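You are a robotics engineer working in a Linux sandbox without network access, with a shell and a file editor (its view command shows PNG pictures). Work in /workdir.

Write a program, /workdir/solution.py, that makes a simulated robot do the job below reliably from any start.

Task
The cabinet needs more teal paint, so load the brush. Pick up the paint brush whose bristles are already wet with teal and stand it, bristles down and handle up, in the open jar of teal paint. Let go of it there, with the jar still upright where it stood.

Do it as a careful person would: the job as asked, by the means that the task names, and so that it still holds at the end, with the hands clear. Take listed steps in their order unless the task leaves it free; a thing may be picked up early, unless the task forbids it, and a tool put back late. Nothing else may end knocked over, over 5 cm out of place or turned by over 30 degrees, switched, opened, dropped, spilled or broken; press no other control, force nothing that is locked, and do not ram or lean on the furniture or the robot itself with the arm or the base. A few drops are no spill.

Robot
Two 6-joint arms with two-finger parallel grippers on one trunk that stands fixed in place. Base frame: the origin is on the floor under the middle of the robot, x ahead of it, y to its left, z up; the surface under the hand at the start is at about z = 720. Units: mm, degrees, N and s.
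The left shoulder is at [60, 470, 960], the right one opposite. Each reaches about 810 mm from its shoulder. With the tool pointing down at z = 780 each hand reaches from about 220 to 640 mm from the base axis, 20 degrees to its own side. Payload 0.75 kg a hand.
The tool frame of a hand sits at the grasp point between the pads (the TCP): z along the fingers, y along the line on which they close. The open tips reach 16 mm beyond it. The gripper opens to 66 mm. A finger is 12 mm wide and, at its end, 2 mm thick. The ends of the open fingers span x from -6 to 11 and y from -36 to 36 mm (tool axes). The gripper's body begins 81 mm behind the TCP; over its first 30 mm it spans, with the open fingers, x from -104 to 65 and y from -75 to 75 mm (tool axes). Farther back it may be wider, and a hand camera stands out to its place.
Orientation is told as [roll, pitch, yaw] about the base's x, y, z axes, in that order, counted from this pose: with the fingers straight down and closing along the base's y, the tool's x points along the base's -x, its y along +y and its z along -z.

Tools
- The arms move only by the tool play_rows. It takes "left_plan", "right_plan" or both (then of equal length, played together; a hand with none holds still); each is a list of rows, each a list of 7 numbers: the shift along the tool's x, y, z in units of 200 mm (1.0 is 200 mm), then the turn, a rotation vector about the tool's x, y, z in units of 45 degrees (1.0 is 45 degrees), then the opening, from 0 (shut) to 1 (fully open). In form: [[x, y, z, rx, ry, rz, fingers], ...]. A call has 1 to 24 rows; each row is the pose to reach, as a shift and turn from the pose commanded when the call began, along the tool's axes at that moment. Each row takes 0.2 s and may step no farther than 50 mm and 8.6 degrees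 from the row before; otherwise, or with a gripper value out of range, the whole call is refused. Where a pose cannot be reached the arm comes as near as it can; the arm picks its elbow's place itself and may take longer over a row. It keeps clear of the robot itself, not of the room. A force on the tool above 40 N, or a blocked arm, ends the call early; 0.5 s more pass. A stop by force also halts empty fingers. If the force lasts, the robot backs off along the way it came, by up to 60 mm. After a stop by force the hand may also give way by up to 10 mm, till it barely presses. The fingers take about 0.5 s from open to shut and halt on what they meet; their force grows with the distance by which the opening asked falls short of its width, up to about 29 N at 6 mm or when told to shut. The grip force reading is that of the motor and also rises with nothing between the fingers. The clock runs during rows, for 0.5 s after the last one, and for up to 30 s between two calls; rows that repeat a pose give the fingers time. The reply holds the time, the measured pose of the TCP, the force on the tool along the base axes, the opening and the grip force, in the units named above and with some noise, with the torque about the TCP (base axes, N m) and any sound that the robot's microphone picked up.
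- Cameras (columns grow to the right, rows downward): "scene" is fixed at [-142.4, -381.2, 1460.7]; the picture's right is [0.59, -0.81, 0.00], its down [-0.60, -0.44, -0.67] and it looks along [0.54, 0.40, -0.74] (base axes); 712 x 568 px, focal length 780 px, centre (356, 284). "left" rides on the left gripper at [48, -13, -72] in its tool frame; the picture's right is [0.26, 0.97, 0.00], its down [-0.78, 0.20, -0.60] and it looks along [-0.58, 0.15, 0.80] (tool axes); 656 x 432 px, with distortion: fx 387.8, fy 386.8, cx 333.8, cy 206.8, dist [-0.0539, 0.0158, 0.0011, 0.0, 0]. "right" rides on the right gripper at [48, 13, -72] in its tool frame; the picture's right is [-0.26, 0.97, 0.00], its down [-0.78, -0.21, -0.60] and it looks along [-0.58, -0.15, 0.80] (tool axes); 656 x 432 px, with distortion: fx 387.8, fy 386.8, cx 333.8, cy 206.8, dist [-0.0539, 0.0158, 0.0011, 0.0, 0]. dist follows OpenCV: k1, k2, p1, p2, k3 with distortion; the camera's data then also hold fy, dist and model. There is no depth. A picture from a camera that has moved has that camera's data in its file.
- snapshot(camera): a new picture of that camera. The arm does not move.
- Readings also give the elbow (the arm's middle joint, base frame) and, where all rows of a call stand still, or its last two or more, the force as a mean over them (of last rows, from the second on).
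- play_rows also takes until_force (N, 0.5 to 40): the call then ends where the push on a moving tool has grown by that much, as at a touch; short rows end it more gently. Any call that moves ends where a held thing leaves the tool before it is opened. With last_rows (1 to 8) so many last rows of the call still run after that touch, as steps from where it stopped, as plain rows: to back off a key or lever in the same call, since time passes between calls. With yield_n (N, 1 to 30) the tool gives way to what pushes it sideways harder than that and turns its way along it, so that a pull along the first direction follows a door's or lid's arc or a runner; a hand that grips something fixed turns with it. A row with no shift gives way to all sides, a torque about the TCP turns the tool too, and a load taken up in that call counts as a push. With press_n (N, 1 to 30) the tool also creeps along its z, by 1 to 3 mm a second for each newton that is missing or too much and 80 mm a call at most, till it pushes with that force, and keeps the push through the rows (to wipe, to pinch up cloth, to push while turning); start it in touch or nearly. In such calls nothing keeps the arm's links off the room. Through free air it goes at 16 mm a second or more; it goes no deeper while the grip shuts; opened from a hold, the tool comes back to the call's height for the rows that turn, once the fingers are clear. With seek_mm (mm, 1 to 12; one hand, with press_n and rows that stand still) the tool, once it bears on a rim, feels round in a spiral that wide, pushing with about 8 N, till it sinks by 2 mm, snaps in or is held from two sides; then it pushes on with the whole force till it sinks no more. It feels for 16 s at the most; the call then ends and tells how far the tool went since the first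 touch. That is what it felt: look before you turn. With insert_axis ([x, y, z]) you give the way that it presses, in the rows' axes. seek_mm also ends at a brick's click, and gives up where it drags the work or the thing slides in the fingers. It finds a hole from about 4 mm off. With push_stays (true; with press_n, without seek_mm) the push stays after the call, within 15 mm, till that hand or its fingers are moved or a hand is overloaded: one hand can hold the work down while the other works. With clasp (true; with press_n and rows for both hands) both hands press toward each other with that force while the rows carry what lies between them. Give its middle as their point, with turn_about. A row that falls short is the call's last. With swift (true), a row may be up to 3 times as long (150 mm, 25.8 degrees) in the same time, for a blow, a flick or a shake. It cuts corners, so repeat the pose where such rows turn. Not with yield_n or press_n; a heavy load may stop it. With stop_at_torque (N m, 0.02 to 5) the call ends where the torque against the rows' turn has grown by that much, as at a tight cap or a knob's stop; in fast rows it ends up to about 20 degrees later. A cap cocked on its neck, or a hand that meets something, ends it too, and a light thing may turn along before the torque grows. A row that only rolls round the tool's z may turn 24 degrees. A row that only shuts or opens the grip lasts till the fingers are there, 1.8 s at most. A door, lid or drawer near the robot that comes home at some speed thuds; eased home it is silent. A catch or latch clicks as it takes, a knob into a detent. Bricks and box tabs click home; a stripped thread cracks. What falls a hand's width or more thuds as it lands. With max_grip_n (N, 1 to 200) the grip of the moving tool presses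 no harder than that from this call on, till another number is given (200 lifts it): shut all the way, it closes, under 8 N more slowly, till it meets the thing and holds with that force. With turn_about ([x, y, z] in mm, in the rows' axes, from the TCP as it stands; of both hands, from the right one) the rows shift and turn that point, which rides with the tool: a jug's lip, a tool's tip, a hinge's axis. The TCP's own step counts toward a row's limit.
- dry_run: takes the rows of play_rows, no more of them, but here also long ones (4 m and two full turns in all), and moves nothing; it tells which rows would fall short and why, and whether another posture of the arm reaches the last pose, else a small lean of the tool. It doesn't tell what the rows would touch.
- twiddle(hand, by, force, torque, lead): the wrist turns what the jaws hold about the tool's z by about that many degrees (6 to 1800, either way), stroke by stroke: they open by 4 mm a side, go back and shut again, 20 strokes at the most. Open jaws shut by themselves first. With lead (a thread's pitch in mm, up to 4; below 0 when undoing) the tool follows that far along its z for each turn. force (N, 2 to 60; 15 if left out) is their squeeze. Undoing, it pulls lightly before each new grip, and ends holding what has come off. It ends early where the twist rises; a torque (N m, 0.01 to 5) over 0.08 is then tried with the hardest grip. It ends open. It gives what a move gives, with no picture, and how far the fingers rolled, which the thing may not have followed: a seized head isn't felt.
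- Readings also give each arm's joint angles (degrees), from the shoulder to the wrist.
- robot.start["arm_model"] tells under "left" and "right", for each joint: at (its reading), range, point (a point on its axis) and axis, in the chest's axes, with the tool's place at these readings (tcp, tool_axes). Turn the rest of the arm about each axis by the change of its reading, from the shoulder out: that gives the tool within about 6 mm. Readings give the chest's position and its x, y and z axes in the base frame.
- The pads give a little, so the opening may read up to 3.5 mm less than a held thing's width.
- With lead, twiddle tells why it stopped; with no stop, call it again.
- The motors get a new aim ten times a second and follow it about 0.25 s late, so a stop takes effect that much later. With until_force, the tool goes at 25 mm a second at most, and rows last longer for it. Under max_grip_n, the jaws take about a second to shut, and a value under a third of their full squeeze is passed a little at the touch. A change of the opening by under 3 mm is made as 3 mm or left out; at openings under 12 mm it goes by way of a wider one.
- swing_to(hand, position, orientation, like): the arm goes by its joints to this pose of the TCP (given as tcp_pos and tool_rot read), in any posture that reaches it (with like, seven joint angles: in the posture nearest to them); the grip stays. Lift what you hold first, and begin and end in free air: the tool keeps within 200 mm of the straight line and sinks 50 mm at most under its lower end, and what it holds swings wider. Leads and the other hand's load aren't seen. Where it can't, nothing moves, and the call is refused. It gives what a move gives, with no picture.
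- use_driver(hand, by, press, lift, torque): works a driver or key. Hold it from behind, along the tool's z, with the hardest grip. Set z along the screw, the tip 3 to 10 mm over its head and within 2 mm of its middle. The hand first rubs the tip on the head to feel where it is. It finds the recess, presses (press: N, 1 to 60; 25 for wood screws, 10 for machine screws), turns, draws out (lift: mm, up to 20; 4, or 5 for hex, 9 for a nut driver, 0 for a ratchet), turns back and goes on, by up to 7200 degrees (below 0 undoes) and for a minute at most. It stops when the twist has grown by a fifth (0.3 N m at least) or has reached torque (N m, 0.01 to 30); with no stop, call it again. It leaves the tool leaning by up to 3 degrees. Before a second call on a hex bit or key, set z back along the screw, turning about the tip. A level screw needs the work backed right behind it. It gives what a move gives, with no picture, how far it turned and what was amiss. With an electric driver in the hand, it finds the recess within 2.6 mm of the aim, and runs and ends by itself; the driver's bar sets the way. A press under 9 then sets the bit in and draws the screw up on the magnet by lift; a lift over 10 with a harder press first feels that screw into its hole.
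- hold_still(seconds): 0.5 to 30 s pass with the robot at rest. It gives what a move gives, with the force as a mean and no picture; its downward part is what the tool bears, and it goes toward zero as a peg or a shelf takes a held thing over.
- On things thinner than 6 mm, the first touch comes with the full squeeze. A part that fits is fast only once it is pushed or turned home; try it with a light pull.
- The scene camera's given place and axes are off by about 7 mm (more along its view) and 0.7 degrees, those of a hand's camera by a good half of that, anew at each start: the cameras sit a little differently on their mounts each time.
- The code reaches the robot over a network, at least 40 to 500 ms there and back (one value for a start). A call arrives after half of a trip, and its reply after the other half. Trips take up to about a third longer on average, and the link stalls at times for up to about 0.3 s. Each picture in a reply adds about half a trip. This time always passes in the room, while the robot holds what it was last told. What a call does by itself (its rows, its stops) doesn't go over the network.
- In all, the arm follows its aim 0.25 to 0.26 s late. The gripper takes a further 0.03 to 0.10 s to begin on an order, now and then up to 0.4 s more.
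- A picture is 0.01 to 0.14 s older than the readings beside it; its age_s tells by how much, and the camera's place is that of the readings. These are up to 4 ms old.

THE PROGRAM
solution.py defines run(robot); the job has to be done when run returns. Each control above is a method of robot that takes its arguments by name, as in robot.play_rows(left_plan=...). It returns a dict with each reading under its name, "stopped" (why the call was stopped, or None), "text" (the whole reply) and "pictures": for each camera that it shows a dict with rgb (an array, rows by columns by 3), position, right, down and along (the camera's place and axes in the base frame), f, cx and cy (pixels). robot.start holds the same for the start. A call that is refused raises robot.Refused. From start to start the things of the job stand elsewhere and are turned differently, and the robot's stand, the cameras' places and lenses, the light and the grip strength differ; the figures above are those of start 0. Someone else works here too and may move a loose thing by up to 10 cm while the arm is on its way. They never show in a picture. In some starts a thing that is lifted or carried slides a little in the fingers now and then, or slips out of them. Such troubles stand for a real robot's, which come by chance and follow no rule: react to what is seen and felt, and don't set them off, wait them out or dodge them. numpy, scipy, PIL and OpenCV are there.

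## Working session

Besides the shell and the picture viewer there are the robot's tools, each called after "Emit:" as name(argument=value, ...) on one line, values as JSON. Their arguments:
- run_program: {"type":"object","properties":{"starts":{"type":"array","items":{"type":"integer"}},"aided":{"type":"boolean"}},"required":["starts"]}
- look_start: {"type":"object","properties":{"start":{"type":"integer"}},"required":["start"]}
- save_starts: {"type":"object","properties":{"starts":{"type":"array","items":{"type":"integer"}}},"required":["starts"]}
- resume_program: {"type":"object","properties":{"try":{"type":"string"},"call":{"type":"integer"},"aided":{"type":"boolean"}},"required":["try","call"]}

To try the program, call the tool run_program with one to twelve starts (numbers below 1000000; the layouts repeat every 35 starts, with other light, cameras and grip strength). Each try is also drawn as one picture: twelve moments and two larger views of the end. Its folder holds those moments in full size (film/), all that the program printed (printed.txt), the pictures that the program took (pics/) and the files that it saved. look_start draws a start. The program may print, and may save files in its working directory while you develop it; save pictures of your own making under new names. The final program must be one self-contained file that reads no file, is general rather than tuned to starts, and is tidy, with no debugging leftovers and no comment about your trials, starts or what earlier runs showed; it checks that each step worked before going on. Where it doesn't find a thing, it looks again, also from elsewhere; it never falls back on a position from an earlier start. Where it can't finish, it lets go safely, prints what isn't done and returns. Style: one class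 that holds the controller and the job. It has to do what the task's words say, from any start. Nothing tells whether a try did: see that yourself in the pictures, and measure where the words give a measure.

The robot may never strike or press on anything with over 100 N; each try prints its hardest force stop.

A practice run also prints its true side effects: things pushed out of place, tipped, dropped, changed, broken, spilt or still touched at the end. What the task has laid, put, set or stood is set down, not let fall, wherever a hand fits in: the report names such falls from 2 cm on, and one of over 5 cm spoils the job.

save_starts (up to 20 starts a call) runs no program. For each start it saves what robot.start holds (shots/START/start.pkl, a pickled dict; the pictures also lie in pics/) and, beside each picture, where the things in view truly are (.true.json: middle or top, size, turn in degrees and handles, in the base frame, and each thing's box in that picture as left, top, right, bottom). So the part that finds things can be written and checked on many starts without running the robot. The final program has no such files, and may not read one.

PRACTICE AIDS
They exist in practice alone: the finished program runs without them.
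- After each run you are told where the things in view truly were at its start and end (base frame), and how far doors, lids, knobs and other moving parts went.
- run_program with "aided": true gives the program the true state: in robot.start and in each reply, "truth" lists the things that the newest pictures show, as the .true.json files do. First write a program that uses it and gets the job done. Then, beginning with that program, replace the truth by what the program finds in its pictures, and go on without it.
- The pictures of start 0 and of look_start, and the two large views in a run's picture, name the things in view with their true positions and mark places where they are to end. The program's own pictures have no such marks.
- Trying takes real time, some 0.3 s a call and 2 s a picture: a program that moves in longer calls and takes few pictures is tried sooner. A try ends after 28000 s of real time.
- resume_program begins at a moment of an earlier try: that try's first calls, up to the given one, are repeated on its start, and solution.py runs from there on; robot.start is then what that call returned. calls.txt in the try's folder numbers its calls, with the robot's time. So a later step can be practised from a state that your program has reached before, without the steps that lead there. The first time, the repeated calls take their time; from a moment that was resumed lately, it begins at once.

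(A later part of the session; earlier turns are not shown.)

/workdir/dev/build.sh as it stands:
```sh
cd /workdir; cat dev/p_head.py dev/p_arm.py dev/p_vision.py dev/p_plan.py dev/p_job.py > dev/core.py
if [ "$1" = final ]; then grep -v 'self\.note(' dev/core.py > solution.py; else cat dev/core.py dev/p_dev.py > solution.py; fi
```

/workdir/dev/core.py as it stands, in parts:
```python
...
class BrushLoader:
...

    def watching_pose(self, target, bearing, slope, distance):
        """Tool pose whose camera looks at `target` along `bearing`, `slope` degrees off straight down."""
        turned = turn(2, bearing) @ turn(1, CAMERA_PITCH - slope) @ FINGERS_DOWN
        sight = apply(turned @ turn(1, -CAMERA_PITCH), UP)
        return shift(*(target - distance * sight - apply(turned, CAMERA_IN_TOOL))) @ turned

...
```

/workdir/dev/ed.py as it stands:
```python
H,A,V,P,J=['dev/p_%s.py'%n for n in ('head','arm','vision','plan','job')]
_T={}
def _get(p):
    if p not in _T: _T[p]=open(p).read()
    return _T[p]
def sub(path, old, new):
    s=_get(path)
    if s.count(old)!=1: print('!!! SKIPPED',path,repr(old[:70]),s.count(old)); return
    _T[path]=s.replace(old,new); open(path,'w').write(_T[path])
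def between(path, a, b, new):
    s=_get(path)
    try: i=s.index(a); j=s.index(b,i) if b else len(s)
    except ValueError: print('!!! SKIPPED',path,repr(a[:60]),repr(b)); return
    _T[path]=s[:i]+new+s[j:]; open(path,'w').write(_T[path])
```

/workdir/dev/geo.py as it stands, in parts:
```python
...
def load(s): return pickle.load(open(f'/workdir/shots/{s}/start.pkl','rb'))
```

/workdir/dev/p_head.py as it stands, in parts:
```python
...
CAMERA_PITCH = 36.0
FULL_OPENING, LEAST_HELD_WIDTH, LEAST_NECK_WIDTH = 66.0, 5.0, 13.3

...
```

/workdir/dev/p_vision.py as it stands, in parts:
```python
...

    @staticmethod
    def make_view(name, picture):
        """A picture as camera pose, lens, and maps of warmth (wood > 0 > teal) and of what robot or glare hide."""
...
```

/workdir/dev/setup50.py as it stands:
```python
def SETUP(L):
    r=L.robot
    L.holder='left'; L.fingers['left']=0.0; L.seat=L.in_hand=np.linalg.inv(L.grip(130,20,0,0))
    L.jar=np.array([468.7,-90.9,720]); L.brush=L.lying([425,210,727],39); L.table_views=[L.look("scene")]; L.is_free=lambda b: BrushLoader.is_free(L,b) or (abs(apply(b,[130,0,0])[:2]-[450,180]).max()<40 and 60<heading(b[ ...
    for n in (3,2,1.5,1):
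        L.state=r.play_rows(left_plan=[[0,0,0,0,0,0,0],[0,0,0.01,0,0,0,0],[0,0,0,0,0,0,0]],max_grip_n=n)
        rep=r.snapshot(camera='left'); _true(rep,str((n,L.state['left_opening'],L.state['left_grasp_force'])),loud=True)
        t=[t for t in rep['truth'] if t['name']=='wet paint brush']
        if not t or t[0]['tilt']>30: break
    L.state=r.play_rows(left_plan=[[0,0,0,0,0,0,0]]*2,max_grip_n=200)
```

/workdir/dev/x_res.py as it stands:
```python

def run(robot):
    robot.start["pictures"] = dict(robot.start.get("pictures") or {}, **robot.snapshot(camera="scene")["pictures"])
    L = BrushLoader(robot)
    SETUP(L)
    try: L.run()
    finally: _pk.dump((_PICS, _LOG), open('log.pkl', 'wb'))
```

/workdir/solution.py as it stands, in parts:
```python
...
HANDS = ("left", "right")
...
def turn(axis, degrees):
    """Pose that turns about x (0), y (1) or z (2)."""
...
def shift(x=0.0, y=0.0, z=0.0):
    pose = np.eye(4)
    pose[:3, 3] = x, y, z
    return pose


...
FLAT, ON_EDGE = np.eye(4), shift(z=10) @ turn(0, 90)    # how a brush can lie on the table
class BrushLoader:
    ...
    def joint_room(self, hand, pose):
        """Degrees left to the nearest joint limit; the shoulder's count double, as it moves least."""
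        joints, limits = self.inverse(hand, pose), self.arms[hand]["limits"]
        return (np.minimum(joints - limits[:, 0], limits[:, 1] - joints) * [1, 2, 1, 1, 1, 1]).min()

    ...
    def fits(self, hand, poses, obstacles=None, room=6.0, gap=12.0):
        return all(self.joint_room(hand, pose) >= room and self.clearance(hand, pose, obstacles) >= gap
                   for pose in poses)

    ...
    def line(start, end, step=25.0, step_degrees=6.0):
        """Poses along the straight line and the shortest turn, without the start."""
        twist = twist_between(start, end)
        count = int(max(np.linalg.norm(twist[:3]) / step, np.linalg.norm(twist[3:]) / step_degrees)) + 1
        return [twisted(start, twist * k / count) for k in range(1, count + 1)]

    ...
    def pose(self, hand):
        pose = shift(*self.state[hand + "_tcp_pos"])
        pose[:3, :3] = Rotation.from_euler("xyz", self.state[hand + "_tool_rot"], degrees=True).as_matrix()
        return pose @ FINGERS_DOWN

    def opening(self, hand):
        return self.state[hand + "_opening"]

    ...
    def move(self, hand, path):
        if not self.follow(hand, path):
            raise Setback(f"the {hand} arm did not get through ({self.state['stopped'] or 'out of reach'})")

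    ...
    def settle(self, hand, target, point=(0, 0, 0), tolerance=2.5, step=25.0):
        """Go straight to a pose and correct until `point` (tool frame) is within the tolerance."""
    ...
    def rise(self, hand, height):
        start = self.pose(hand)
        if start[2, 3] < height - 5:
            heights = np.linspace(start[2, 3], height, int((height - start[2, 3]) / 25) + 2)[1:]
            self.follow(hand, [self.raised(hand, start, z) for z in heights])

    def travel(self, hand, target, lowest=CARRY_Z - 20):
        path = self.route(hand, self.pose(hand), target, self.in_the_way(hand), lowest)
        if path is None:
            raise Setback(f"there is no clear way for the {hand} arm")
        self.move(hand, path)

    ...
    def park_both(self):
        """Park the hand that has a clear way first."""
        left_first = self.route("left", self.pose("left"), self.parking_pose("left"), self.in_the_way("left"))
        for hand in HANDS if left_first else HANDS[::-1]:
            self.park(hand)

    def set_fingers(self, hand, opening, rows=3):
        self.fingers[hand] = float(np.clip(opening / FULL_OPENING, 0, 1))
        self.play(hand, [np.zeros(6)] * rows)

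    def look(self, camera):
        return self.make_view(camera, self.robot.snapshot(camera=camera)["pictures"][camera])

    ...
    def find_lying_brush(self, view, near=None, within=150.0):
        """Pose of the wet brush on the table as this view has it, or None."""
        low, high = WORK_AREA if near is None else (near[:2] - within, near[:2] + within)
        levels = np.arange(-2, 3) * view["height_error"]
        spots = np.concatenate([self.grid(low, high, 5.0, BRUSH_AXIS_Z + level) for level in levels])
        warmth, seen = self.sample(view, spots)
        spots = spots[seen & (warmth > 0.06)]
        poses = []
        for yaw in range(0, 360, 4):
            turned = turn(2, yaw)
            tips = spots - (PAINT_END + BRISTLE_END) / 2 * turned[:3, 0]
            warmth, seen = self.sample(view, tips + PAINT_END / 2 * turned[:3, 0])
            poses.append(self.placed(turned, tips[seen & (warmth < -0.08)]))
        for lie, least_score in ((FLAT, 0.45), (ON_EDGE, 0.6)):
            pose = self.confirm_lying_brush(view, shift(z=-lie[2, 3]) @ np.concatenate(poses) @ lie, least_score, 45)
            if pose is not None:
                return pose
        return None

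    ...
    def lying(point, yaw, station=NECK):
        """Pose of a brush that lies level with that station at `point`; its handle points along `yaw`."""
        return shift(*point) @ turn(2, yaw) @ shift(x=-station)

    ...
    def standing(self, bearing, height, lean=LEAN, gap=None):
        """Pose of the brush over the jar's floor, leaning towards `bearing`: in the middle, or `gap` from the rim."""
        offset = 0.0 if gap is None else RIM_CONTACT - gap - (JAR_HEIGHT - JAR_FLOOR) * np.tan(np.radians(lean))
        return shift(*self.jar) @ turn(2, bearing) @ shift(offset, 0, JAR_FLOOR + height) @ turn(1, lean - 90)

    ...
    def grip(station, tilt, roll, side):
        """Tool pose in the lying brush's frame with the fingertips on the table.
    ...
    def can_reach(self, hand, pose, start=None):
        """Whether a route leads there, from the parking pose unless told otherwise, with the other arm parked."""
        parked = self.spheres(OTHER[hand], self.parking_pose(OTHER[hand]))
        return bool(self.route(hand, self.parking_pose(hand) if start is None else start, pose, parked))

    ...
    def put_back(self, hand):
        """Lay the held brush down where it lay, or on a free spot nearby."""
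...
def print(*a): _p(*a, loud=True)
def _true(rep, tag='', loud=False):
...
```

```bash
cd /workdir; grep -v " mv \|jarfit\|jarrefit\|^    jar " runs/028_start28/log.txt | cut -c1-170 | uniq
```

```text
    TRUE  [413.0, 171.0, 727.0] yaw -80.0 tilt 0 z [719.0, 734.0] jar [461.0, -87.0, 764.0]
    brush scene#0 0.94 
    brushfit scene#0 69.00 [415.7 179.4 733.5]
144.0 PLAN left station 137 tilt 20 roll 0 side 0 to [415. 186. 985.] jar [468.5 -91.4 720. ] neck [415.7 179.4 727. ] yaw 100
    TRUE  [413.0, 171.0, 727.0] yaw -80.0 tilt 0 z [719.0, 734.0] jar [461.0, -87.0, 764.0]
    brush left#1 0.94 
    brushfit left#1 97.00 [390.8 174.  738.5]
    TRUE  [413.0, 171.0, 727.0] yaw -80.0 tilt 0 z [719.0, 734.0] jar [461.0, -87.0, 764.0]
    brush left#3 0.43 [408.8 192.  730.5]
    brushfit left#3 57.00 [407.2 189.6 734.7]
    TRUE  [413.0, 171.0, 727.0] yaw -80.0 tilt 0 z [719.0, 734.0] jar [461.0, -87.0, 764.0]
    brush left#4 0.38 [410.2 186.6 726.7]
    brushfit left#4 57.00 [414.9 188.7 740.1]
153.5 GRASP neck [414.9 188.7 740.1] yaw 109.1
162.8 SHUT opening 16.2 want 15.2 grip 28.2 tcp [413.2 195.2 741.8] F [4.6, -3.0, 3.2]
    TRUE  [417.0, 168.0, 973.0] yaw -85.0 tilt 3 z [962.0, 984.0] jar [461.0, -87.0, 764.0]
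166.3 SEAT slight 0.36 best 0.40 change 16.1 centre [407.3 232.9 986.4] axis [ 16. -96.  24.]
    TRUE  [462.0, -114.0, 960.0] yaw 95.0 tilt 84 z [844.0, 1075.0] tip along 15.1 across -1.4 jar [461.0, -87.0, 764.0]
    TRUE  [462.0, -115.0, 959.0] yaw 95.0 tilt 84 z [844.0, 1075.0] tip along 16.1 across -1.4 jar [461.0, -87.0, 764.0]
186.5 JOINT ['right', 'right', 'scene'] agree 133 change [ 7.7 -9.  -2.3 -2.8  0.5 -0.5]
    held right#7 0.88 
    heldfit right#7 69.00 [ 468.9 -121.8  978.8]
    held right#8 0.88 
    heldfit right#8 76.00 [ 469.4 -118.6  975.3]
    held scene#9 0.79 
    heldfit scene#9 98.00 [480.6 -90.1 988.3]
186.5 JOINT ['right', 'right', 'scene'] agree 199 change [  6.4 -23.   -3.5  -2.3   1.5  -7.5]
    TRUE  [465.0, -94.0, 937.0] yaw 141.0 tilt 85 z [822.0, 1051.0] tip along -2.4 across -2.9 jar [461.0, -87.0, 764.0]
    TRUE  [465.0, -94.0, 937.0] yaw 140.0 tilt 85 z [822.0, 1051.0] tip along -2.4 across -2.8 jar [461.0, -87.0, 764.0]
189.8 JOINT ['right', 'scene'] agree 175 change [-5.4 -1.2  0.4 -0.9  0.3  0.6]
    held right#10 0.97 
    heldfit right#10 86.00 [466.7 -99.9 954.4]
    held scene#11 0.80 
    heldfit scene#11 99.00 [479.4 -81.7 960.1]
189.8 JOINT ['right', 'scene'] agree 174 change [-5.6 -1.3  0.3 -0.9  0.3  0.6]
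189.8 JOINT ['right', 'scene'] agree 173 change [-5.7 -1.3  0.3 -0.9  0.3  0.6]
189.8 STAGE 0.0 miss 6.2 tip-jar [ -3.5   0.3 102.5] axis [  7.  -3. 100.] nudge [0.2 0.2]
    TRUE  [466.0, -95.0, 912.0] yaw 140.0 tilt 86 z [798.0, 1026.0] tip along 1.0 across -2.9 jar [461.0, -87.0, 764.0]
    TRUE  [466.0, -95.0, 912.0] yaw 139.0 tilt 86 z [797.0, 1026.0] tip along 1.1 across -2.8 jar [461.0, -87.0, 764.0]
192.2 JOINT ['right', 'scene'] agree 153 change [ 0.5 -2.  -0.1 -0.3  0.2  0.3]
    held right#12 0.86 
    heldfit right#12 83.00 [472.2 -97.8 928.3]
    held scene#13 0.94 
    heldfit scene#13 83.00 [476.1 -90.9 930.7]
192.2 JOINT ['right', 'scene'] agree 153 change [ 0.5 -2.  -0.1 -0.3  0.2  0.3]
192.2 STAGE 29.0 miss 4.0 tip-jar [-1.7 -2.8 78.8] axis [  6.  -2. 100.] nudge [-0.2 -0.2]
    TRUE  [480.0, -101.0, 864.0] yaw 132.0 tilt 86 z [749.0, 979.0] tip along 15.2 across 4.8 jar [461.0, -87.0, 764.0]
    TRUE  [480.0, -101.0, 865.0] yaw 132.0 tilt 86 z [750.0, 979.0] tip along 15.2 across 4.8 jar [461.0, -87.0, 764.0]
195.1 JOINT ['right', 'scene'] agree 134 change [-0.6 -1.3 -0.7 -0.1 -0.6 -0.4]
    held right#14 0.97 
    heldfit right#14 71.00 [ 489.4 -102.7  880.1]
    held scene#15 0.98 
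    heldfit scene#15 72.00 [489.5 -98.7 877.4]
195.1 JOINT ['right', 'scene'] agree 134 change [-0.6 -1.3 -0.7 -0.1 -0.6 -0.4]
195.1 STAGE 80.0 miss 2.4 tip-jar [14.3 -6.9 29.9] axis [  4.  -4. 100.] nudge [-0.2  0.1]
    TRUE  [484.0, -104.0, 857.0] yaw 143.0 tilt 85 z [742.0, 971.0] tip along 18.7 across 0.3 jar [461.0, -87.0, 764.0]
    TRUE  [484.0, -104.0, 856.0] yaw 144.0 tilt 85 z [742.0, 971.0] tip along 18.7 across -0.2 jar [461.0, -87.0, 764.0]
197.4 JOINT ['right', 'scene'] agree 134 change [ 0.1 -0.   0.5 -0.   0.4  0.2]
    held right#16 0.98 
    heldfit right#16 69.00 [ 490.  -107.6  873.3]
    held scene#17 0.97 
    heldfit scene#17 75.00 [ 492.5 -106.2  872.6]
197.4 JOINT ['right', 'scene'] agree 134 change [ 0.1 -0.   0.5 -0.   0.4  0.2]
197.4 JOINT ['right', 'scene'] agree 136 change [ 0.2 -0.   0.5 -0.   0.5  0.3]
197.4 STAGE 80.0 miss 2.4 tip-jar [ 16.2 -11.4  23.4] axis [  6.  -3. 100.] nudge [ 0.1 -0.1]
    TRUE at rim [484.0, -104.0, 856.0] yaw 144.0 tilt 85 z [742.0, 971.0] tip along 18.7 across -0.2 jar [461.0, -87.0, 764.0]
    TRUE down [486.0, -105.0, 838.0] yaw 145.0 tilt 85 z [724.0, 952.0] tip along 18.9 across 0.7 jar [462.0, -89.0, 764.0]
    TRUE released [488.0, -105.0, 838.0] yaw 148.0 tilt 84 z [724.0, 952.0] tip along 18.6 across 0.2 jar [462.0, -89.0, 764.0]
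    TRUE  [488.0, -105.0, 838.0] yaw 148.0 tilt 84 z [724.0, 952.0] tip along 18.6 across 0.2 jar [462.0, -89.0, 764.0]
212.7 STANDS ['right', 'scene'] score 0.94 lean 3
    TRUE  [488.0, -105.0, 838.0] yaw 148.0 tilt 84 z [724.0, 952.0] tip along 18.6 across 0.2 jar [462.0, -89.0, 764.0]
221.7 STANDS ['right', 'scene'] score 0.94 lean 3
Done: the brush stands in the jar.
    TRUE end [488.0, -105.0, 838.0] yaw 148.0 tilt 84 z [724.0, 952.0] tip along 18.6 across 0.2 jar [462.0, -89.0, 764.0]
```

View /workdir/runs/028_start28/film.png

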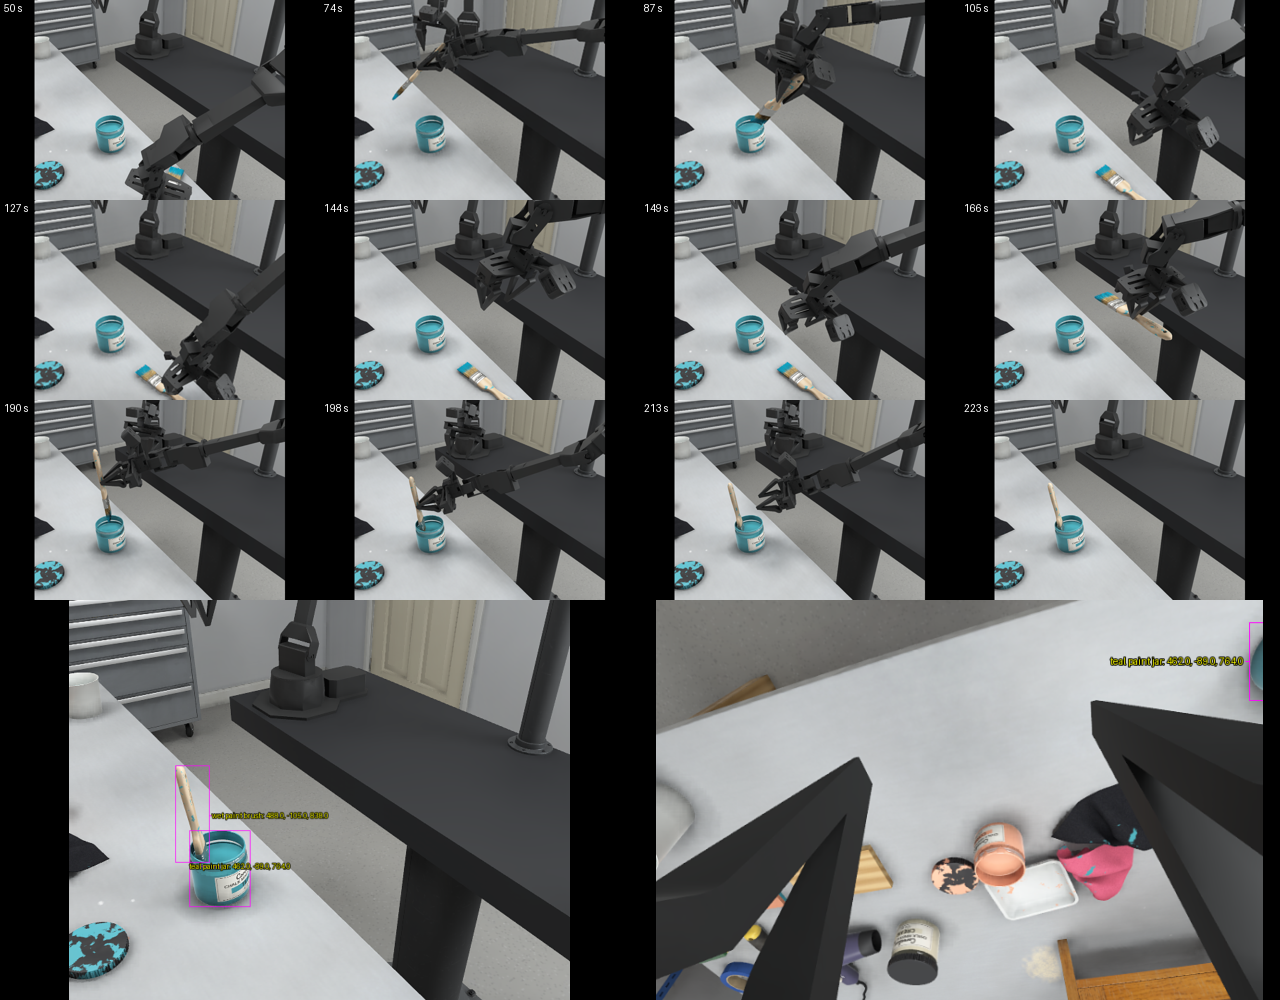

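```bash
cd /workdir; tail -3 runs/028_start28/calls.txt; cat > dev/setup_edge.py <<'EOF'
def SETUP(L):
    L.jar=np.array([468.5,-91.4,720]); L.brush=L.lying([455,200,727],70); L.table_views=[L.look("scene")]
    B=L.standing(-32,0,gap=0.0)
    opts=[]
    for hand,flip,side,tilt in itertools.product(HANDS,(0,180),(0,180),(20,10,30)):
        seat=np.linalg.inv(L.grip(135,tilt,0,side))@ON_EDGE
        T=B@turn(0,flip)@np.linalg.inv(seat)
        ps=[T@shift(z=-70),T,shift(z=130)@T]
        if L.fits(hand,ps) and L.can_reach(hand,ps[0]): opts.append((min(L.joint_room(hand,p) for p in ps)+(hand=='left')*100,hand,seat,ps))
    print([(round(o[0]),o[1]) for o in opts])
    _,hand,seat,ps=max(opts,key=lambda o:o[0])
    L.travel(hand,ps[0]); L.settle(hand,ps[1]@shift(z=8)); L.set_fingers(hand,0,4); print(hand,L.opening(hand))
    L.holder=hand; L.seat=L.in_hand=seat
    L.move(hand,L.line(L.pose(hand),ps[2],12)); L.rise(hand,1000)
    _true(L.robot.snapshot(camera='scene'),'lifted',loud=True)
    L.put_back(hand); L.park_both()
    _true(L.robot.snapshot(camera='scene'),'laid',loud=True)
EOF
sh dev/build.sh; cat dev/x_res.py dev/setup_edge.py >> solution.py; python3 -c "import solution"
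```

```text
165 221.7 s play_rows
166 221.8 s snapshot
167 222.7 s snapshot
```

Emit:
resume_program(try="028_start28", call=165, aided=true)

```text
start 28: the program crashed; ended at 238 s after 10 calls; force stops 0; side effects: brush is still touched; picture: runs/029_start28/film.png
truly, at the start (base frame, mm): wet paint brush middle [412.0, 121.0, 727.0], turned -140.0 degrees; teal paint jar middle [461.0, -87.0, 764.0], turned -140.0 degrees
truly, at the end (base frame, mm): wet paint brush middle [484.0, -118.0, 980.0], turned 150.0 degrees; teal paint jar middle [464.0, -90.0, 764.0], turned -139.0 degrees; teal paint jar lid middle [675.0, -70.0, 727.0], turned -90.0 degrees; black rag middle [670.0, -307.0, 734.0], its own corners [[695.0, -301.0, 721.0], [701.0, -246.0, 721.0], [593.0, -274.0, 721.0], [674.0, -405.0, 721.0]], 42% lying open
truly, parts that move: mirror door turns from 0 (shut) to 120 (open) degrees: 0 at the start, 0 to 0 on the way, 0 at the end
[(21, 'right'), (13, 'right'), (17, 'right'), (21, 'right'), (30, 'right'), (17, 'right')]
right 6.8
    TRUE lifted [484.0, -118.0, 980.0] yaw 150.0 tilt 85 z [866.0, 1094.0] tip along 21.4 across -14.2 jar [464.0, -90.0, 764.0]
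Traceback (most recent call last):
  File "solution.py", line 1422, in run
    SETUP(L)
    ~~~~~^^^
  File "solution.py", line 1440, in SETUP
    L.put_back(hand); L.park_both()
    ~~~~~~~~~~^^^^^^
  File "solution.py", line 1101, in put_back
    raise Setback("there is no place to lay the brush down")
<run_path>.Setback: there is no place to lay the brush down
```

```bash
cd /workdir; python3 - <<'EOF'
import pickle,glob
for f in sorted(glob.glob('runs/0[12]*/plays.pkl')):
    try: P,_=pickle.load(open(f,'rb'))
    except Exception as e: continue
    o=[round(a[h+'_opening'],1) for h,t,b,a,hold in P if a[h+'_opening']<12]
    if o: print(f,o[:10])
EOF
sed -i 's/L.lying(\[455,200,727\],70)/L.lying([440,-310,727],-100)/' dev/setup_edge.py; sh dev/build.sh; cat dev/x_res.py dev/setup_edge.py >> solution.py
```

```text
runs/010_start6/plays.pkl [0.0, 0.0]
runs/014_start26/plays.pkl [0.0, 0.0]
runs/014_start31/plays.pkl [0.0]
runs/016_start1/plays.pkl [0.0]
runs/016_start23/plays.pkl [0.0]
runs/016_start3/plays.pkl [0.0]
runs/017_start2/plays.pkl [0.0]
runs/017_start28/plays.pkl [0.0, 0.0]
runs/017_start6/plays.pkl [0.0, 0.0, 0.0, 0.0, 0.0]
runs/021_start3/plays.pkl [0.0]
runs/023_start28/plays.pkl [0.0]
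runs/027_start28/plays.pkl [0.0]
runs/029_start28/plays.pkl [6.8, 6.2, 6.2]
```

Emit:
resume_program(try="028_start28", call=165, aided=true)

```text
start 28: the program crashed; ended at 243 s after 11 calls; force stops 0; side effects: brush is still touched; picture: runs/030_start28/film.png
truly, at the start (base frame, mm): wet paint brush middle [412.0, 121.0, 727.0], turned -140.0 degrees; teal paint jar middle [461.0, -87.0, 764.0], turned -140.0 degrees
truly, at the end (base frame, mm): wet paint brush middle [495.0, -222.0, 998.0], turned 7.0 degrees; teal paint jar middle [464.0, -90.0, 764.0], turned -139.0 degrees; black rag middle [670.0, -307.0, 734.0], its own corners [[695.0, -301.0, 721.0], [701.0, -246.0, 721.0], [593.0, -274.0, 721.0], [674.0, -405.0, 721.0]], 42% lying open; teal paint jar lid middle [675.0, -70.0, 727.0], turned -90.0 degrees
[(21, 'right'), (13, 'right'), (17, 'right'), (21, 'right'), (30, 'right'), (17, 'right')]
right 6.9
    TRUE lifted [485.0, -118.0, 980.0] yaw 157.0 tilt 85 z [866.0, 1094.0] tip along 20.3 across -17.6 jar [464.0, -90.0, 764.0]
Traceback (most recent call last):
  File "solution.py", line 1422, in run
    SETUP(L)
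    ~~~~~^^^
  File "solution.py", line 1440, in SETUP
    L.put_back(hand); L.park_both()
    ~~~~~~~~~~^^^^^^
  File "solution.py", line 1097, in put_back
    self.travel(hand, way[0])
    ~~~~~~~~~~~^^^^^^^^^^^^^^
  File "solution.py", line 397, in travel
    self.move(hand, path)
    ~~~~~~~~~^^^^^^^^^^^^
  File "solution.py", line 351, in move
    if not self.follow(hand, path):
           ~~~~~~~~~~~^^^^^^^^^^^^
  File "solution.py", line 341, in follow
    self.play(hand, chunk, **options)
    ~~~~~~~~~^^^^^^^^^^^^^^^^^^^^^^^^
  File "solution.py", line 1412, in _play_logged
    try: _play(self, hand, twists, **options)
         ~~~~~^^^^^^^^^^^^^^^^^^^^^^^^^^^^^^^
  File "solution.py", line 323, in play
    raise Setback("the brush slipped out of the fingers")
<run_path>.Setback: the brush slipped out of the fingers
```

```bash
cd /workdir; python3 - <<'EOF'
import pickle,glob
P,_=pickle.load(open('runs/030_start28/plays.pkl','rb'))
print([(round(a[h+'_opening'],1),a[h+'_grasp_force']) for h,t,b,a,hold in P])
EOF
sed -i 's/FULL_OPENING, LEAST_HELD_WIDTH, LEAST_NECK_WIDTH = 66.0, 5.0, 13.3/FULL_OPENING, LEAST_HELD_WIDTH, LEAST_NECK_WIDTH = 66.0, 1.5, 13.3/' dev/p_head.py; sh dev/build.sh; cat dev/x_res.py dev/setup_edge.py >> solution.py
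```

```text
[(66.0, 0.0), (66.0, 0.1), (66.0, 0.0), (66.0, 0.1), (6.9, 28.4), (6.2, 28.5), (6.2, 27.3), (4.9, 28.0)]
```

Emit:
resume_program(try="028_start28", call=165, aided=true)

```text
start 28: the program ran to its end; ended at 393 s after 111 calls; force stops 0; side effects: none; picture: runs/031_start28/film.png
truly, at the start (base frame, mm): wet paint brush middle [412.0, 121.0, 727.0], turned -140.0 degrees; teal paint jar middle [461.0, -87.0, 764.0], turned -140.0 degrees
truly, at the end (base frame, mm): wet paint brush middle [473.0, -57.0, 838.0], turned -110.0 degrees; teal paint jar middle [463.0, -86.0, 764.0], turned -140.0 degrees
[(21, 'right'), (13, 'right'), (17, 'right'), (21, 'right'), (30, 'right'), (17, 'right')]
right 6.8
    TRUE lifted [484.0, -116.0, 971.0] yaw 102.0 tilt 85 z [856.0, 1087.0] tip along 20.8 across 14.9 jar [463.0, -89.0, 764.0]
    TRUE laid [447.0, -282.0, 737.0] yaw 81.0 tilt 90 z [710.0, 765.0] tip along 193.1 across 14.4 jar [463.0, -89.0, 764.0]
Setback: the brush is no longer where it was seen.
Setback: the brush is no longer where it was seen.
Done: the brush stands in the jar.
```

```bash
cd /workdir; grep -v "jarfit\|jarrefit\|^    jar " runs/031_start28/log.txt | cut -c1-170 | uniq | sed -n '8,150p'
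```

```text
    TRUE lifted [484.0, -116.0, 971.0] yaw 102.0 tilt 85 z [856.0, 1087.0] tip along 20.8 across 14.9 jar [463.0, -89.0, 764.0]
  245.9 mv r n25 to [ 439. -315.  985.] err [ 0.3 -0.2  2.9] 0.3d F [17.8, 5.9, 0.4] op 5.7  
  249.3 mv r n14 to [ 439. -315.  743.] err [-1.2  2.1 -1.5] 0.6d F [-10.7, -3.9, 6.1] op 5.7  
  250.1 mv r n1 to [ 439. -315.  743.] err [ 0.4  0.  -1.1] 0.3d F [10.6, 3.4, -5.8] op 5.7  
  250.9 mv r n1 to [ 439. -315.  737.] err [0.4 0.3 1. ] 0.3d F [3.9, 1.4, 6.4] op 5.7  
  251.7 mv r n1 to [ 439. -315.  734.] err [1.3 0.5 4.4] 0.5d F [-17.6, -6.7, 15.6] op 5.7  
  252.4 mv r n1 to [ 439. -315.  734.] err [1.6 0.7 4.1] 0.5d F [-20.5, -7.9, 23.8] op 5.7  
  253.2 mv r n0 to [ 439. -315.  728.] err [ 3.   0.9 11.2] 0.9d F [-13.5, -4.0, 4.4] op 5.7  
  258.3 mv r n9 to [ 443. -314.  945.] err [-1.4  0.   1.4] 0.6d F [0.3, 1.6, -9.6] op 36.7  
  263.5 mv r n16 to [ 310. -423. 1080.] err [-0.7 -0.5 -0.2] 0.7d F [9.5, 2.7, 0.9] op 65.7  
    TRUE laid [447.0, -282.0, 737.0] yaw 81.0 tilt 90 z [710.0, 765.0] tip along 193.1 across 14.4 jar [463.0, -89.0, 764.0]
    TRUE  [447.0, -282.0, 737.0] yaw 81.0 tilt 90 z [710.0, 765.0] tip along 193.1 across 14.4 jar [463.0, -89.0, 764.0]
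    brush scene#1 0.03 [ 430.3 -382.   718. ]
    brush scene#1 0.19 [ 430.3 -392.   709. ]
    TRUE  [447.0, -282.0, 737.0] yaw 81.0 tilt 90 z [710.0, 765.0] tip along 193.1 across 14.4 jar [463.0, -89.0, 764.0]
    brush scene#2 0.04 [ 430.3 -382.   718. ]
    brush scene#2 0.19 [ 430.3 -392.   709. ]
  268.6 mv r n14 to [ 255. -100. 1022.] err [ 1.2 -0.8 -2.2] 0.8d F [-9.8, -15.1, -5.8] op 65.7  
    TRUE  [447.0, -282.0, 737.0] yaw 81.0 tilt 90 z [710.0, 765.0] tip along 193.1 across 14.4 jar [463.0, -89.0, 764.0]
    brush right#3 0.70 
    brushfit right#3 50.00 [ 470.1 -283.   688.5]
268.6 PLAN right station 137 tilt 20 roll 0 side 0 to [ 469. -290.  985.] jar [470.3 -93.4 720. ] neck [ 470.1 -283.   727. ] yaw -103
  275.1 mv r n21 to [ 482. -233.  907.] err [ 0.4  0.9 -0.8] 0.2d F [1.2, 1.4, 6.8] op 65.7  
    TRUE  [447.0, -282.0, 737.0] yaw 81.0 tilt 90 z [710.0, 765.0] tip along 193.1 across 14.4 jar [463.0, -89.0, 764.0]
    brush right#4 0.13 [ 449.  -300.2  699. ]
    brush right#4 0.47 [ 454.  -300.2  713. ]
Setback: the brush is no longer where it was seen.
  277.5 mv r n2 to [ 482. -232.  945.] err [ 0.6 -0.5  0.1] 0.5d F [0.3, 1.0, -8.9] op 65.7  
  283.3 mv r n20 to [ 310. -423. 1080.] err [-2.3 -1.1  1.4] 1.2d F [11.6, 2.9, 5.9] op 65.7  
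    TRUE  [447.0, -282.0, 737.0] yaw 81.0 tilt 90 z [710.0, 765.0] tip along 193.1 across 14.4 jar [463.0, -89.0, 764.0]
    brush scene#5 0.03 [ 435.3 -382.   718. ]
    brush scene#5 0.20 [ 430.3 -392.   709. ]
    TRUE  [447.0, -282.0, 737.0] yaw 81.0 tilt 90 z [710.0, 765.0] tip along 193.1 across 14.4 jar [463.0, -89.0, 764.0]
    brush scene#6 0.04 [ 430.3 -382.   718. ]
    brush scene#6 0.19 [ 430.3 -392.   709. ]
  288.4 mv r n14 to [ 255. -100. 1022.] err [-0.3 -0.2 -3. ] 0.9d F [-11.2, -15.5, -7.1] op 65.7  
    TRUE  [447.0, -282.0, 737.0] yaw 81.0 tilt 90 z [710.0, 765.0] tip along 193.1 across 14.4 jar [463.0, -89.0, 764.0]
    brush right#7 0.69 
    brushfit right#7 57.00 [ 469.5 -282.9  688.6]
288.4 PLAN right station 137 tilt 20 roll 0 side 0 to [ 468. -290.  985.] jar [470.4 -93.2 720. ] neck [ 469.5 -282.9  727. ] yaw -103
  295.0 mv r n21 to [ 481. -233.  907.] err [ 1.3 -0.7 -0.4] 0.4d F [2.4, 0.7, 6.3] op 65.7  
    TRUE  [447.0, -282.0, 737.0] yaw 81.0 tilt 90 z [710.0, 765.0] tip along 193.1 across 14.4 jar [463.0, -89.0, 764.0]
    brush right#8 0.11 [ 447.9 -299.9  699. ]
    brush right#8 0.39 [ 452.9 -304.9  713. ]
Setback: the brush is no longer where it was seen.
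  297.4 mv r n2 to [ 482. -234.  945.] err [ 0.1 -0.7 -0.9] 0.5d F [0.7, 0.3, -9.7] op 65.7  
  303.2 mv r n20 to [ 310. -423. 1080.] err [-1.5  0.4  3.1] 0.9d F [11.9, 3.5, 5.7] op 65.7  
    TRUE  [447.0, -282.0, 737.0] yaw 81.0 tilt 90 z [710.0, 765.0] tip along 193.1 across 14.4 jar [463.0, -89.0, 764.0]
    brush scene#9 0.03 [ 430.3 -382.   718. ]
    brush scene#9 0.19 [ 430.3 -392.   709. ]
    TRUE  [447.0, -282.0, 737.0] yaw 81.0 tilt 90 z [710.0, 765.0] tip along 193.1 across 14.4 jar [463.0, -89.0, 764.0]
    brush scene#10 0.04 [ 430.3 -382.   718. ]
    brush scene#10 0.19 [ 430.3 -392.   709. ]
  308.2 mv r n14 to [ 255. -100. 1022.] err [ 0.5 -0.4 -4.3] 0.5d F [-10.7, -16.4, -6.9] op 65.7  
    TRUE  [447.0, -282.0, 737.0] yaw 81.0 tilt 90 z [710.0, 765.0] tip along 193.1 across 14.4 jar [463.0, -89.0, 764.0]
    brush right#11 0.63 
    brushfit right#11 54.00 [ 467.2 -279.8  694.2]
308.2 PLAN right station 137 tilt 20 roll 0 side 0 to [ 466. -286.  985.] jar [470.3 -93.  720. ] neck [ 467.2 -279.8  727. ] yaw -104
  314.4 mv r n21 to [ 480. -230.  907.] err [-0.2  0.6  0.9] 0.1d F [1.6, 0.5, 6.1] op 65.7  
    TRUE  [447.0, -282.0, 737.0] yaw 81.0 tilt 90 z [710.0, 765.0] tip along 193.1 across 14.4 jar [463.0, -89.0, 764.0]
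    brush right#12 0.10 [ 447.6 -302.3  699. ]
    brush right#12 0.62 
    brushfit right#12 60.00 [ 455.9 -302.8  749.7]
    TRUE  [447.0, -282.0, 737.0] yaw 81.0 tilt 90 z [710.0, 765.0] tip along 193.1 across 14.4 jar [463.0, -89.0, 764.0]
  317.1 mv r n6 to [ 455. -311.  812.] err [ 0.4  1.5 -0.6] 0.4d F [2.5, 1.9, 6.1] op 65.7  
    TRUE  [447.0, -282.0, 737.0] yaw 81.0 tilt 90 z [710.0, 765.0] tip along 193.1 across 14.4 jar [463.0, -89.0, 764.0]
    brush right#14 0.38 [ 452.5 -295.3  741.8]
    brushfit right#14 58.00 [ 454.4 -297.6  751.4]
  318.4 mv r n2 to [ 454. -303.  782.] err [-0.7 -1.2  0.1] 0.4d F [3.8, -0.1, 5.2] op 65.7  
    TRUE  [447.0, -282.0, 737.0] yaw 81.0 tilt 90 z [710.0, 765.0] tip along 193.1 across 14.4 jar [463.0, -89.0, 764.0]
    brush right#15 0.38 [ 452.  -296.5  743.5]
    brushfit right#15 59.00 [ 452.2 -300.4  749.7]
318.4 GRASP neck [ 452.6 -299.1  739.8] yaw -100.0
  320.0 mv r n1 to [ 451. -306.  766.] err [ 0.3  0.1 -0.7] 0.3d F [3.4, 1.2, 6.0] op 40.7  
  320.8 mv r n1 to [ 451. -306.  761.] err [-0.9 -0.4 -0.8] 0.4d F [-6.6, -2.9, 5.5] op 40.7  
  321.6 mv r n1 to [ 451. -306.  755.] err [1.8 1.  1.1] 0.3d F [-11.1, -4.6, 6.2] op 40.7  
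  322.4 mv r n1 to [ 451. -306.  754.] err [0.7 0.8 0.2] 0.1d F [3.3, 2.4, 6.2] op 40.7  
  323.2 mv r n1 to [ 451. -306.  751.] err [-0.4 -0.2 -0.6] 0.1d F [1.1, 1.0, 5.4] op 40.7  
  324.0 mv r n1 to [ 451. -306.  747.] err [-0.9 -1.  -0.4] 0.4d F [-1.9, -0.4, 5.6] op 40.7  
  324.8 mv r n1 to [ 451. -306.  744.] err [0.4 1.4 0.2] 0.7d F [-12.0, -3.1, 6.6] op 40.7  
  325.6 mv r n1 to [ 451. -306.  741.] err [ 1.3 -1.   0.4] 0.4d F [-9.7, -3.8, 6.2] op 40.7  
  326.3 mv r n0 to [ 451. -306.  750.] err [ 2.3 -1.1 -8.3] 0.7d F [-12.3, -2.7, 2.3] op 40.7  
327.9 SHUT opening 11.3 want 11.0 grip 27.9 tcp [ 454.  -307.3  741.6] F [-9.9, -2.2, 3.1]
  331.9 mv r n16 to [ 466. -286.  985.] err [-0.4 -1.4  1.3] 0.4d F [0.5, 1.3, -9.1] op 11.3  
    TRUE  [469.0, -269.0, 980.0] yaw 76.0 tilt 93 z [955.0, 1006.0] tip along 179.2 across 49.4 jar [463.0, -89.0, 764.0]
    TRUE  [470.0, -269.0, 981.0] yaw 76.0 tilt 93 z [955.0, 1007.0] tip along 178.9 across 50.3 jar [463.0, -89.0, 764.0]
331.9 SEAT slight 0.39 best 0.39 change 11.3 centre [ 469.4 -270.1  957.9] axis [-24. -97.   7.]
  338.4 mv r n21 to [472. -85. 982.] err [ 1.5 -0.6 -2. ] 1.1d F [-0.4, 0.1, 4.4] op 11.3  
  342.8 mv l n19 to [513. 149. 955.] err [ -0.6   1.  -10.5] 1.0d F [6.1, -1.8, 7.3] op 65.8  
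    TRUE  [487.0, -94.0, 960.0] yaw -61.0 tilt 93 z [845.0, 1075.0] tip along -10.0 across -18.6 jar [463.0, -89.0, 764.0]
  345.4 mv l n7 to [428. 149. 955.] err [ 0.4 -0.3  1.1] 0.5d F [3.7, -2.1, 6.8] op 65.8  
    TRUE  [487.0, -93.0, 960.0] yaw -62.0 tilt 93 z [844.0, 1075.0] tip along -8.8 across -19.3 jar [463.0, -89.0, 764.0]
    TRUE  [487.0, -94.0, 959.0] yaw -62.0 tilt 93 z [844.0, 1075.0] tip along -9.7 across -18.8 jar [463.0, -89.0, 764.0]
345.4 JOINT ['left', 'left', 'scene'] agree 43 change [ 6.4  1.9 -7.   0.1  1.1  1.2]
    held left#18 0.76 
    heldfit left#18 48.00 [494.6 -81.5 978. ]
    held left#19 0.68 
    heldfit left#19 38.00 [491.3 -80.3 977.9]
    held scene#20 0.88 
    heldfit scene#20 89.00 [492.3 -95.7 975.3]
345.4 JOINT ['left', 'left', 'scene'] agree 163 change [  6.7 -22.   -0.9   1.7  -0.7   4.1]
345.4 JOINT ['left', 'left', 'scene'] agree 164 change [  6.7 -22.   -0.9   1.7  -0.7   4.1]
  348.4 mv r n3 to [451. -80. 962.] err [ 0.3 -1.6  1.8] 0.7d F [-7.3, -18.0, -0.6] op 11.3  
    TRUE  [464.0, -90.0, 946.0] yaw -110.0 tilt 93 z [832.0, 1060.0] tip along 5.4 across -1.3 jar [463.0, -89.0, 764.0]
    TRUE  [464.0, -90.0, 946.0] yaw -111.0 tilt 93 z [832.0, 1060.0] tip along 5.4 across -1.3 jar [463.0, -89.0, 764.0]
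348.4 JOINT ['left', 'scene'] agree 139 change [ 0.3  0.4  2.2  0.   0.  -0.1]
    held left#21 0.71 
    heldfit left#21 48.00 [468.8 -79.2 964.6]
    held scene#22 0.97 
    heldfit scene#22 96.00 [473.2 -85.  965.8]
348.4 JOINT ['left', 'scene'] agree 139 change [-0.3  0.6  4.  -0.  -0.7  0.1]
348.4 JOINT ['left', 'scene'] agree 136 change [-0.3  0.5  4.  -0.  -0.7  0.1]
348.4 STAGE 0.0 miss 3.8 tip-jar [ -0.   -3.  113.4] axis [  1.   5. 100.] nudge [0.3 0.2]
  350.8 mv r n4 to [452. -78. 926.] err [0.3 0.9 0.3] 0.3d F [-1.9, -2.4, 3.9] op 11.3  
    TRUE  [465.0, -85.0, 909.0] yaw -111.0 tilt 94 z [794.0, 1023.0] tip along 12.4 across -0.4 jar [463.0, -89.0, 764.0]
350.8 JOINT ['left', 'scene'] agree 121 change [ 0.2  0.3  2.  -0.  -0.6  0.5]
    held left#23 0.82 
    heldfit left#23 49.00 [467.  -70.2 928. ]
    held scene#24 0.94 
    heldfit scene#24 83.00 [475.3 -77.6 930.8]
350.8 JOINT ['left', 'scene'] agree 119 change [ 0.1  0.3  2.1 -0.1 -0.7  0.5]
350.8 STAGE 29.0 miss 0.9 tip-jar [ 0.7 -0.4 75.6] axis [  1.   6. 100.] nudge [-0.2 -0.2]
  353.5 mv r n4 to [456. -63. 882.] err [0.9 0.4 0.6] 0.6d F [-8.6, -17.3, 4.2] op 11.3  
    TRUE  [470.0, -69.0, 865.0] yaw -113.0 tilt 93 z [751.0, 979.0] tip along 27.1 across 1.4 jar [463.0, -89.0, 764.0]
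353.5 JOINT ['left', 'scene'] agree 104 change [-0.7  0.1  0.3  0.   1.8 -0.2]
    held left#25 0.88 
    heldfit left#25 43.00 [471.2 -59.  882.4]
    held scene#26 0.97 
    heldfit scene#26 65.00 [481.3 -60.3 888.1]
353.5 JOINT ['left', 'scene'] agree 105 change [-0.9  0.1  0.4  0.   2.  -0.1]
353.5 JOINT ['left', 'scene'] agree 105 change [-0.9  0.1  0.4  0.   2.1 -0.1]
353.5 STAGE 80.0 miss 2.9 tip-jar [ 3.7 10.5 31.2] axis [  2.   8. 100.] nudge [0.2 0.1]
  356.1 mv r n3 to [459. -55. 875.] err [ 0.6 -0.  -0.7] 0.5d F [-8.1, -18.2, 4.7] op 11.3  
    TRUE  [471.0, -62.0, 856.0] yaw -129.0 tilt 92 z [742.0, 971.0] tip along 30.0 across 10.8 jar [463.0, -89.0, 764.0]
    TRUE  [471.0, -62.0, 856.0] yaw -129.0 tilt 92 z [742.0, 970.0] tip along 30.0 across 10.8 jar [463.0, -89.0, 764.0]
356.1 JOINT ['left', 'scene'] agree 100 change [ 0.3  0.3  0.7  0.2 -0.6 -0.3]
    held left#27 0.80 
    heldfit left#27 48.00 [472.9 -54.1 873.3]
    held scene#28 0.97 
    heldfit scene#28 71.00 [481.3 -57.6 877.9]
356.1 JOINT ['left', 'scene'] agree 101 change [ 0.2  0.3  0.8  0.1 -0.9 -0.3]
356.1 JOINT ['left', 'scene'] agree 98 change [ 0.3  0.3  0.7  0.2 -0.8 -0.3]
356.1 STAGE 80.0 miss 1.7 tip-jar [ 4.3 21.7 22.3] axis [  3.   5. 100.] nudge [0.4 0.1]
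```

```bash
cd /workdir; cat > dev/tmp.py <<'EOF'
exec(open('dev/ed.py').read())
sub(V,'''((FLAT, 0.45), (ON_EDGE, 0.6)):''','''((FLAT, 0.45), (ON_EDGE, 0.6 if near is None else 0.3)):''')
EOF
python3 dev/tmp.py; sed "s/t\[0\]\['tilt'\]>30/t[0]['tilt']>70/; s/(3,2,1.5,1)/(3,2,1.5,1,1)/" dev/setup50.py > dev/setup90.py; sh dev/build.sh; cat dev/x_res.py dev/setup90.py >> solution.py
```

```text
(no output)
```

Emit:
resume_program(try="021_start28", call=39, aided=true)

```text
start 28: the program ran to its end; ended at 198 s after 106 calls; force stops 0; side effects: none; picture: runs/032_start28/film.png
truly, at the start (base frame, mm): wet paint brush middle [412.0, 121.0, 727.0], turned -140.0 degrees; teal paint jar middle [461.0, -87.0, 764.0], turned -140.0 degrees
truly, at the end (base frame, mm): wet paint brush middle [496.0, -105.0, 823.0], turned 153.0 degrees; teal paint jar middle [461.0, -87.0, 764.0], turned -140.0 degrees
truly, parts that move: mirror door turns from 0 (shut) to 120 (open) degrees: 0 at the start, 0 to 0 on the way, 0 at the end
    TRUE (3, 16.2, 5.1) [412.0, 204.0, 971.0] yaw -147.0 tilt 2 z [961.0, 981.0] jar [461.0, -87.0, 764.0]
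    TRUE (2, 16.2, 3.1) [414.0, 204.0, 965.0] yaw -147.0 tilt 54 z [868.0, 1061.0] tip along 52.1 across 269.7 jar [461.0, -87.0, 764.0]
    TRUE (1.5, 16.2, 2.9) [414.0, 204.0, 965.0] yaw -147.0 tilt 54 z [868.0, 1062.0] tip along 52.1 across 269.7 jar [461.0, -87.0, 764.0]
    TRUE (1, 16.2, 3.3) [414.0, 204.0, 965.0] yaw -147.0 tilt 54 z [868.0, 1062.0] tip along 52.1 across 269.7 jar [461.0, -87.0, 764.0]
    TRUE (1, 16.2, 3.4) [414.0, 204.0, 966.0] yaw -147.0 tilt 54 z [869.0, 1062.0] tip along 52.1 across 269.7 jar [461.0, -87.0, 764.0]
Setback: the brush has swung in the fingers.
Setback: the hand cannot bring the brush into the jar with this grip.
Done: the brush stands in the jar.
```

```bash
cd /workdir; sh dev/build.sh final; wc -l solution.py; awk 'length>120{print FILENAME": "NR": "length}' solution.py; cat > dev/lint.py <<'EOF'
import ast,re,collections
src=open('solution.py').read(); T=ast.parse(src)
loads=collections.Counter(n.id for n in ast.walk(T) if isinstance(n,ast.Name) and isinstance(n.ctx,ast.Load))
attrs=collections.Counter(n.attr for n in ast.walk(T) if isinstance(n,ast.Attribute) and isinstance(n.ctx,ast.Load))
for n in T.body:
    if isinstance(n,ast.Assign):
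        for m in ast.walk(n):
            if isinstance(m,ast.Name) and isinstance(m.ctx,ast.Store) and not loads[m.id]: print('unused const',m.id)
    if isinstance(n,ast.FunctionDef) and not loads[n.name]: print('unused fn',n.name)
for f in ast.walk(T):
    if isinstance(f,ast.FunctionDef):
        if not attrs[f.name] and not loads[f.name]: print('unused def',f.name)
        ld={n.id for n in ast.walk(f) if isinstance(n,ast.Name) and isinstance(n.ctx,ast.Load)}
        for n in ast.walk(f):
            if isinstance(n,ast.Name) and isinstance(n.ctx,ast.Store) and n.id not in ld and n.id!='_': print('unused local',f.name,n.id)
        for a in f.args.args:
            if a.arg not in ld: print('unused arg',f.name,a.arg)
    if isinstance(f,ast.Attribute) and isinstance(f.ctx,ast.Store) and not attrs[f.attr]: print('unused attr',f.attr)
import builtins
defined={n.id for n in ast.walk(T) if isinstance(n,ast.Name) and isinstance(n.ctx,ast.Store)}|{a.arg for f in ast.walk(T) if isinstance(f,(ast.FunctionDef,ast.Lambda)) for a in f.args.args+([f.args.kwarg] if f.args.kwarg else [])}|{f.name for f in ast.walk(T) if isinstance(f,(ast.FunctionDef,ast.ClassDef))}|set(dir(builtins))|{'np','cv2','itertools','partial','Rotation','refusal','setback'}
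print('undefined',set(loads)-defined)
meths={f.name for f in ast.walk(T) if isinstance(f,ast.FunctionDef)}|{f.attr for f in ast.walk(T) if isinstance(f,ast.Attribute) and isinstance(f.ctx,ast.Store)}
print('undefined self.',{n.attr for n in ast.walk(T) if isinstance(n,ast.Attribute) and isinstance(n.value,ast.Name) and n.value.id=='self'}-meths)
EOF
python3 dev/lint.py; grep -n "truth\|note\|open(" solution.py
```

```text
1322 solution.py
unused def __init__
unused arg watching_pose self
undefined set()
undefined self. set()
```

```bash
cd /workdir; cat > dev/tmp.py <<'EOF'
exec(open('dev/ed.py').read())
sub(P,'''    def watching_pose(self, target,''','''    @staticmethod
    def watching_pose(target,''')
EOF
python3 dev/tmp.py; sh dev/build.sh; python3 -c "import solution"
```

```text
(no output)
```

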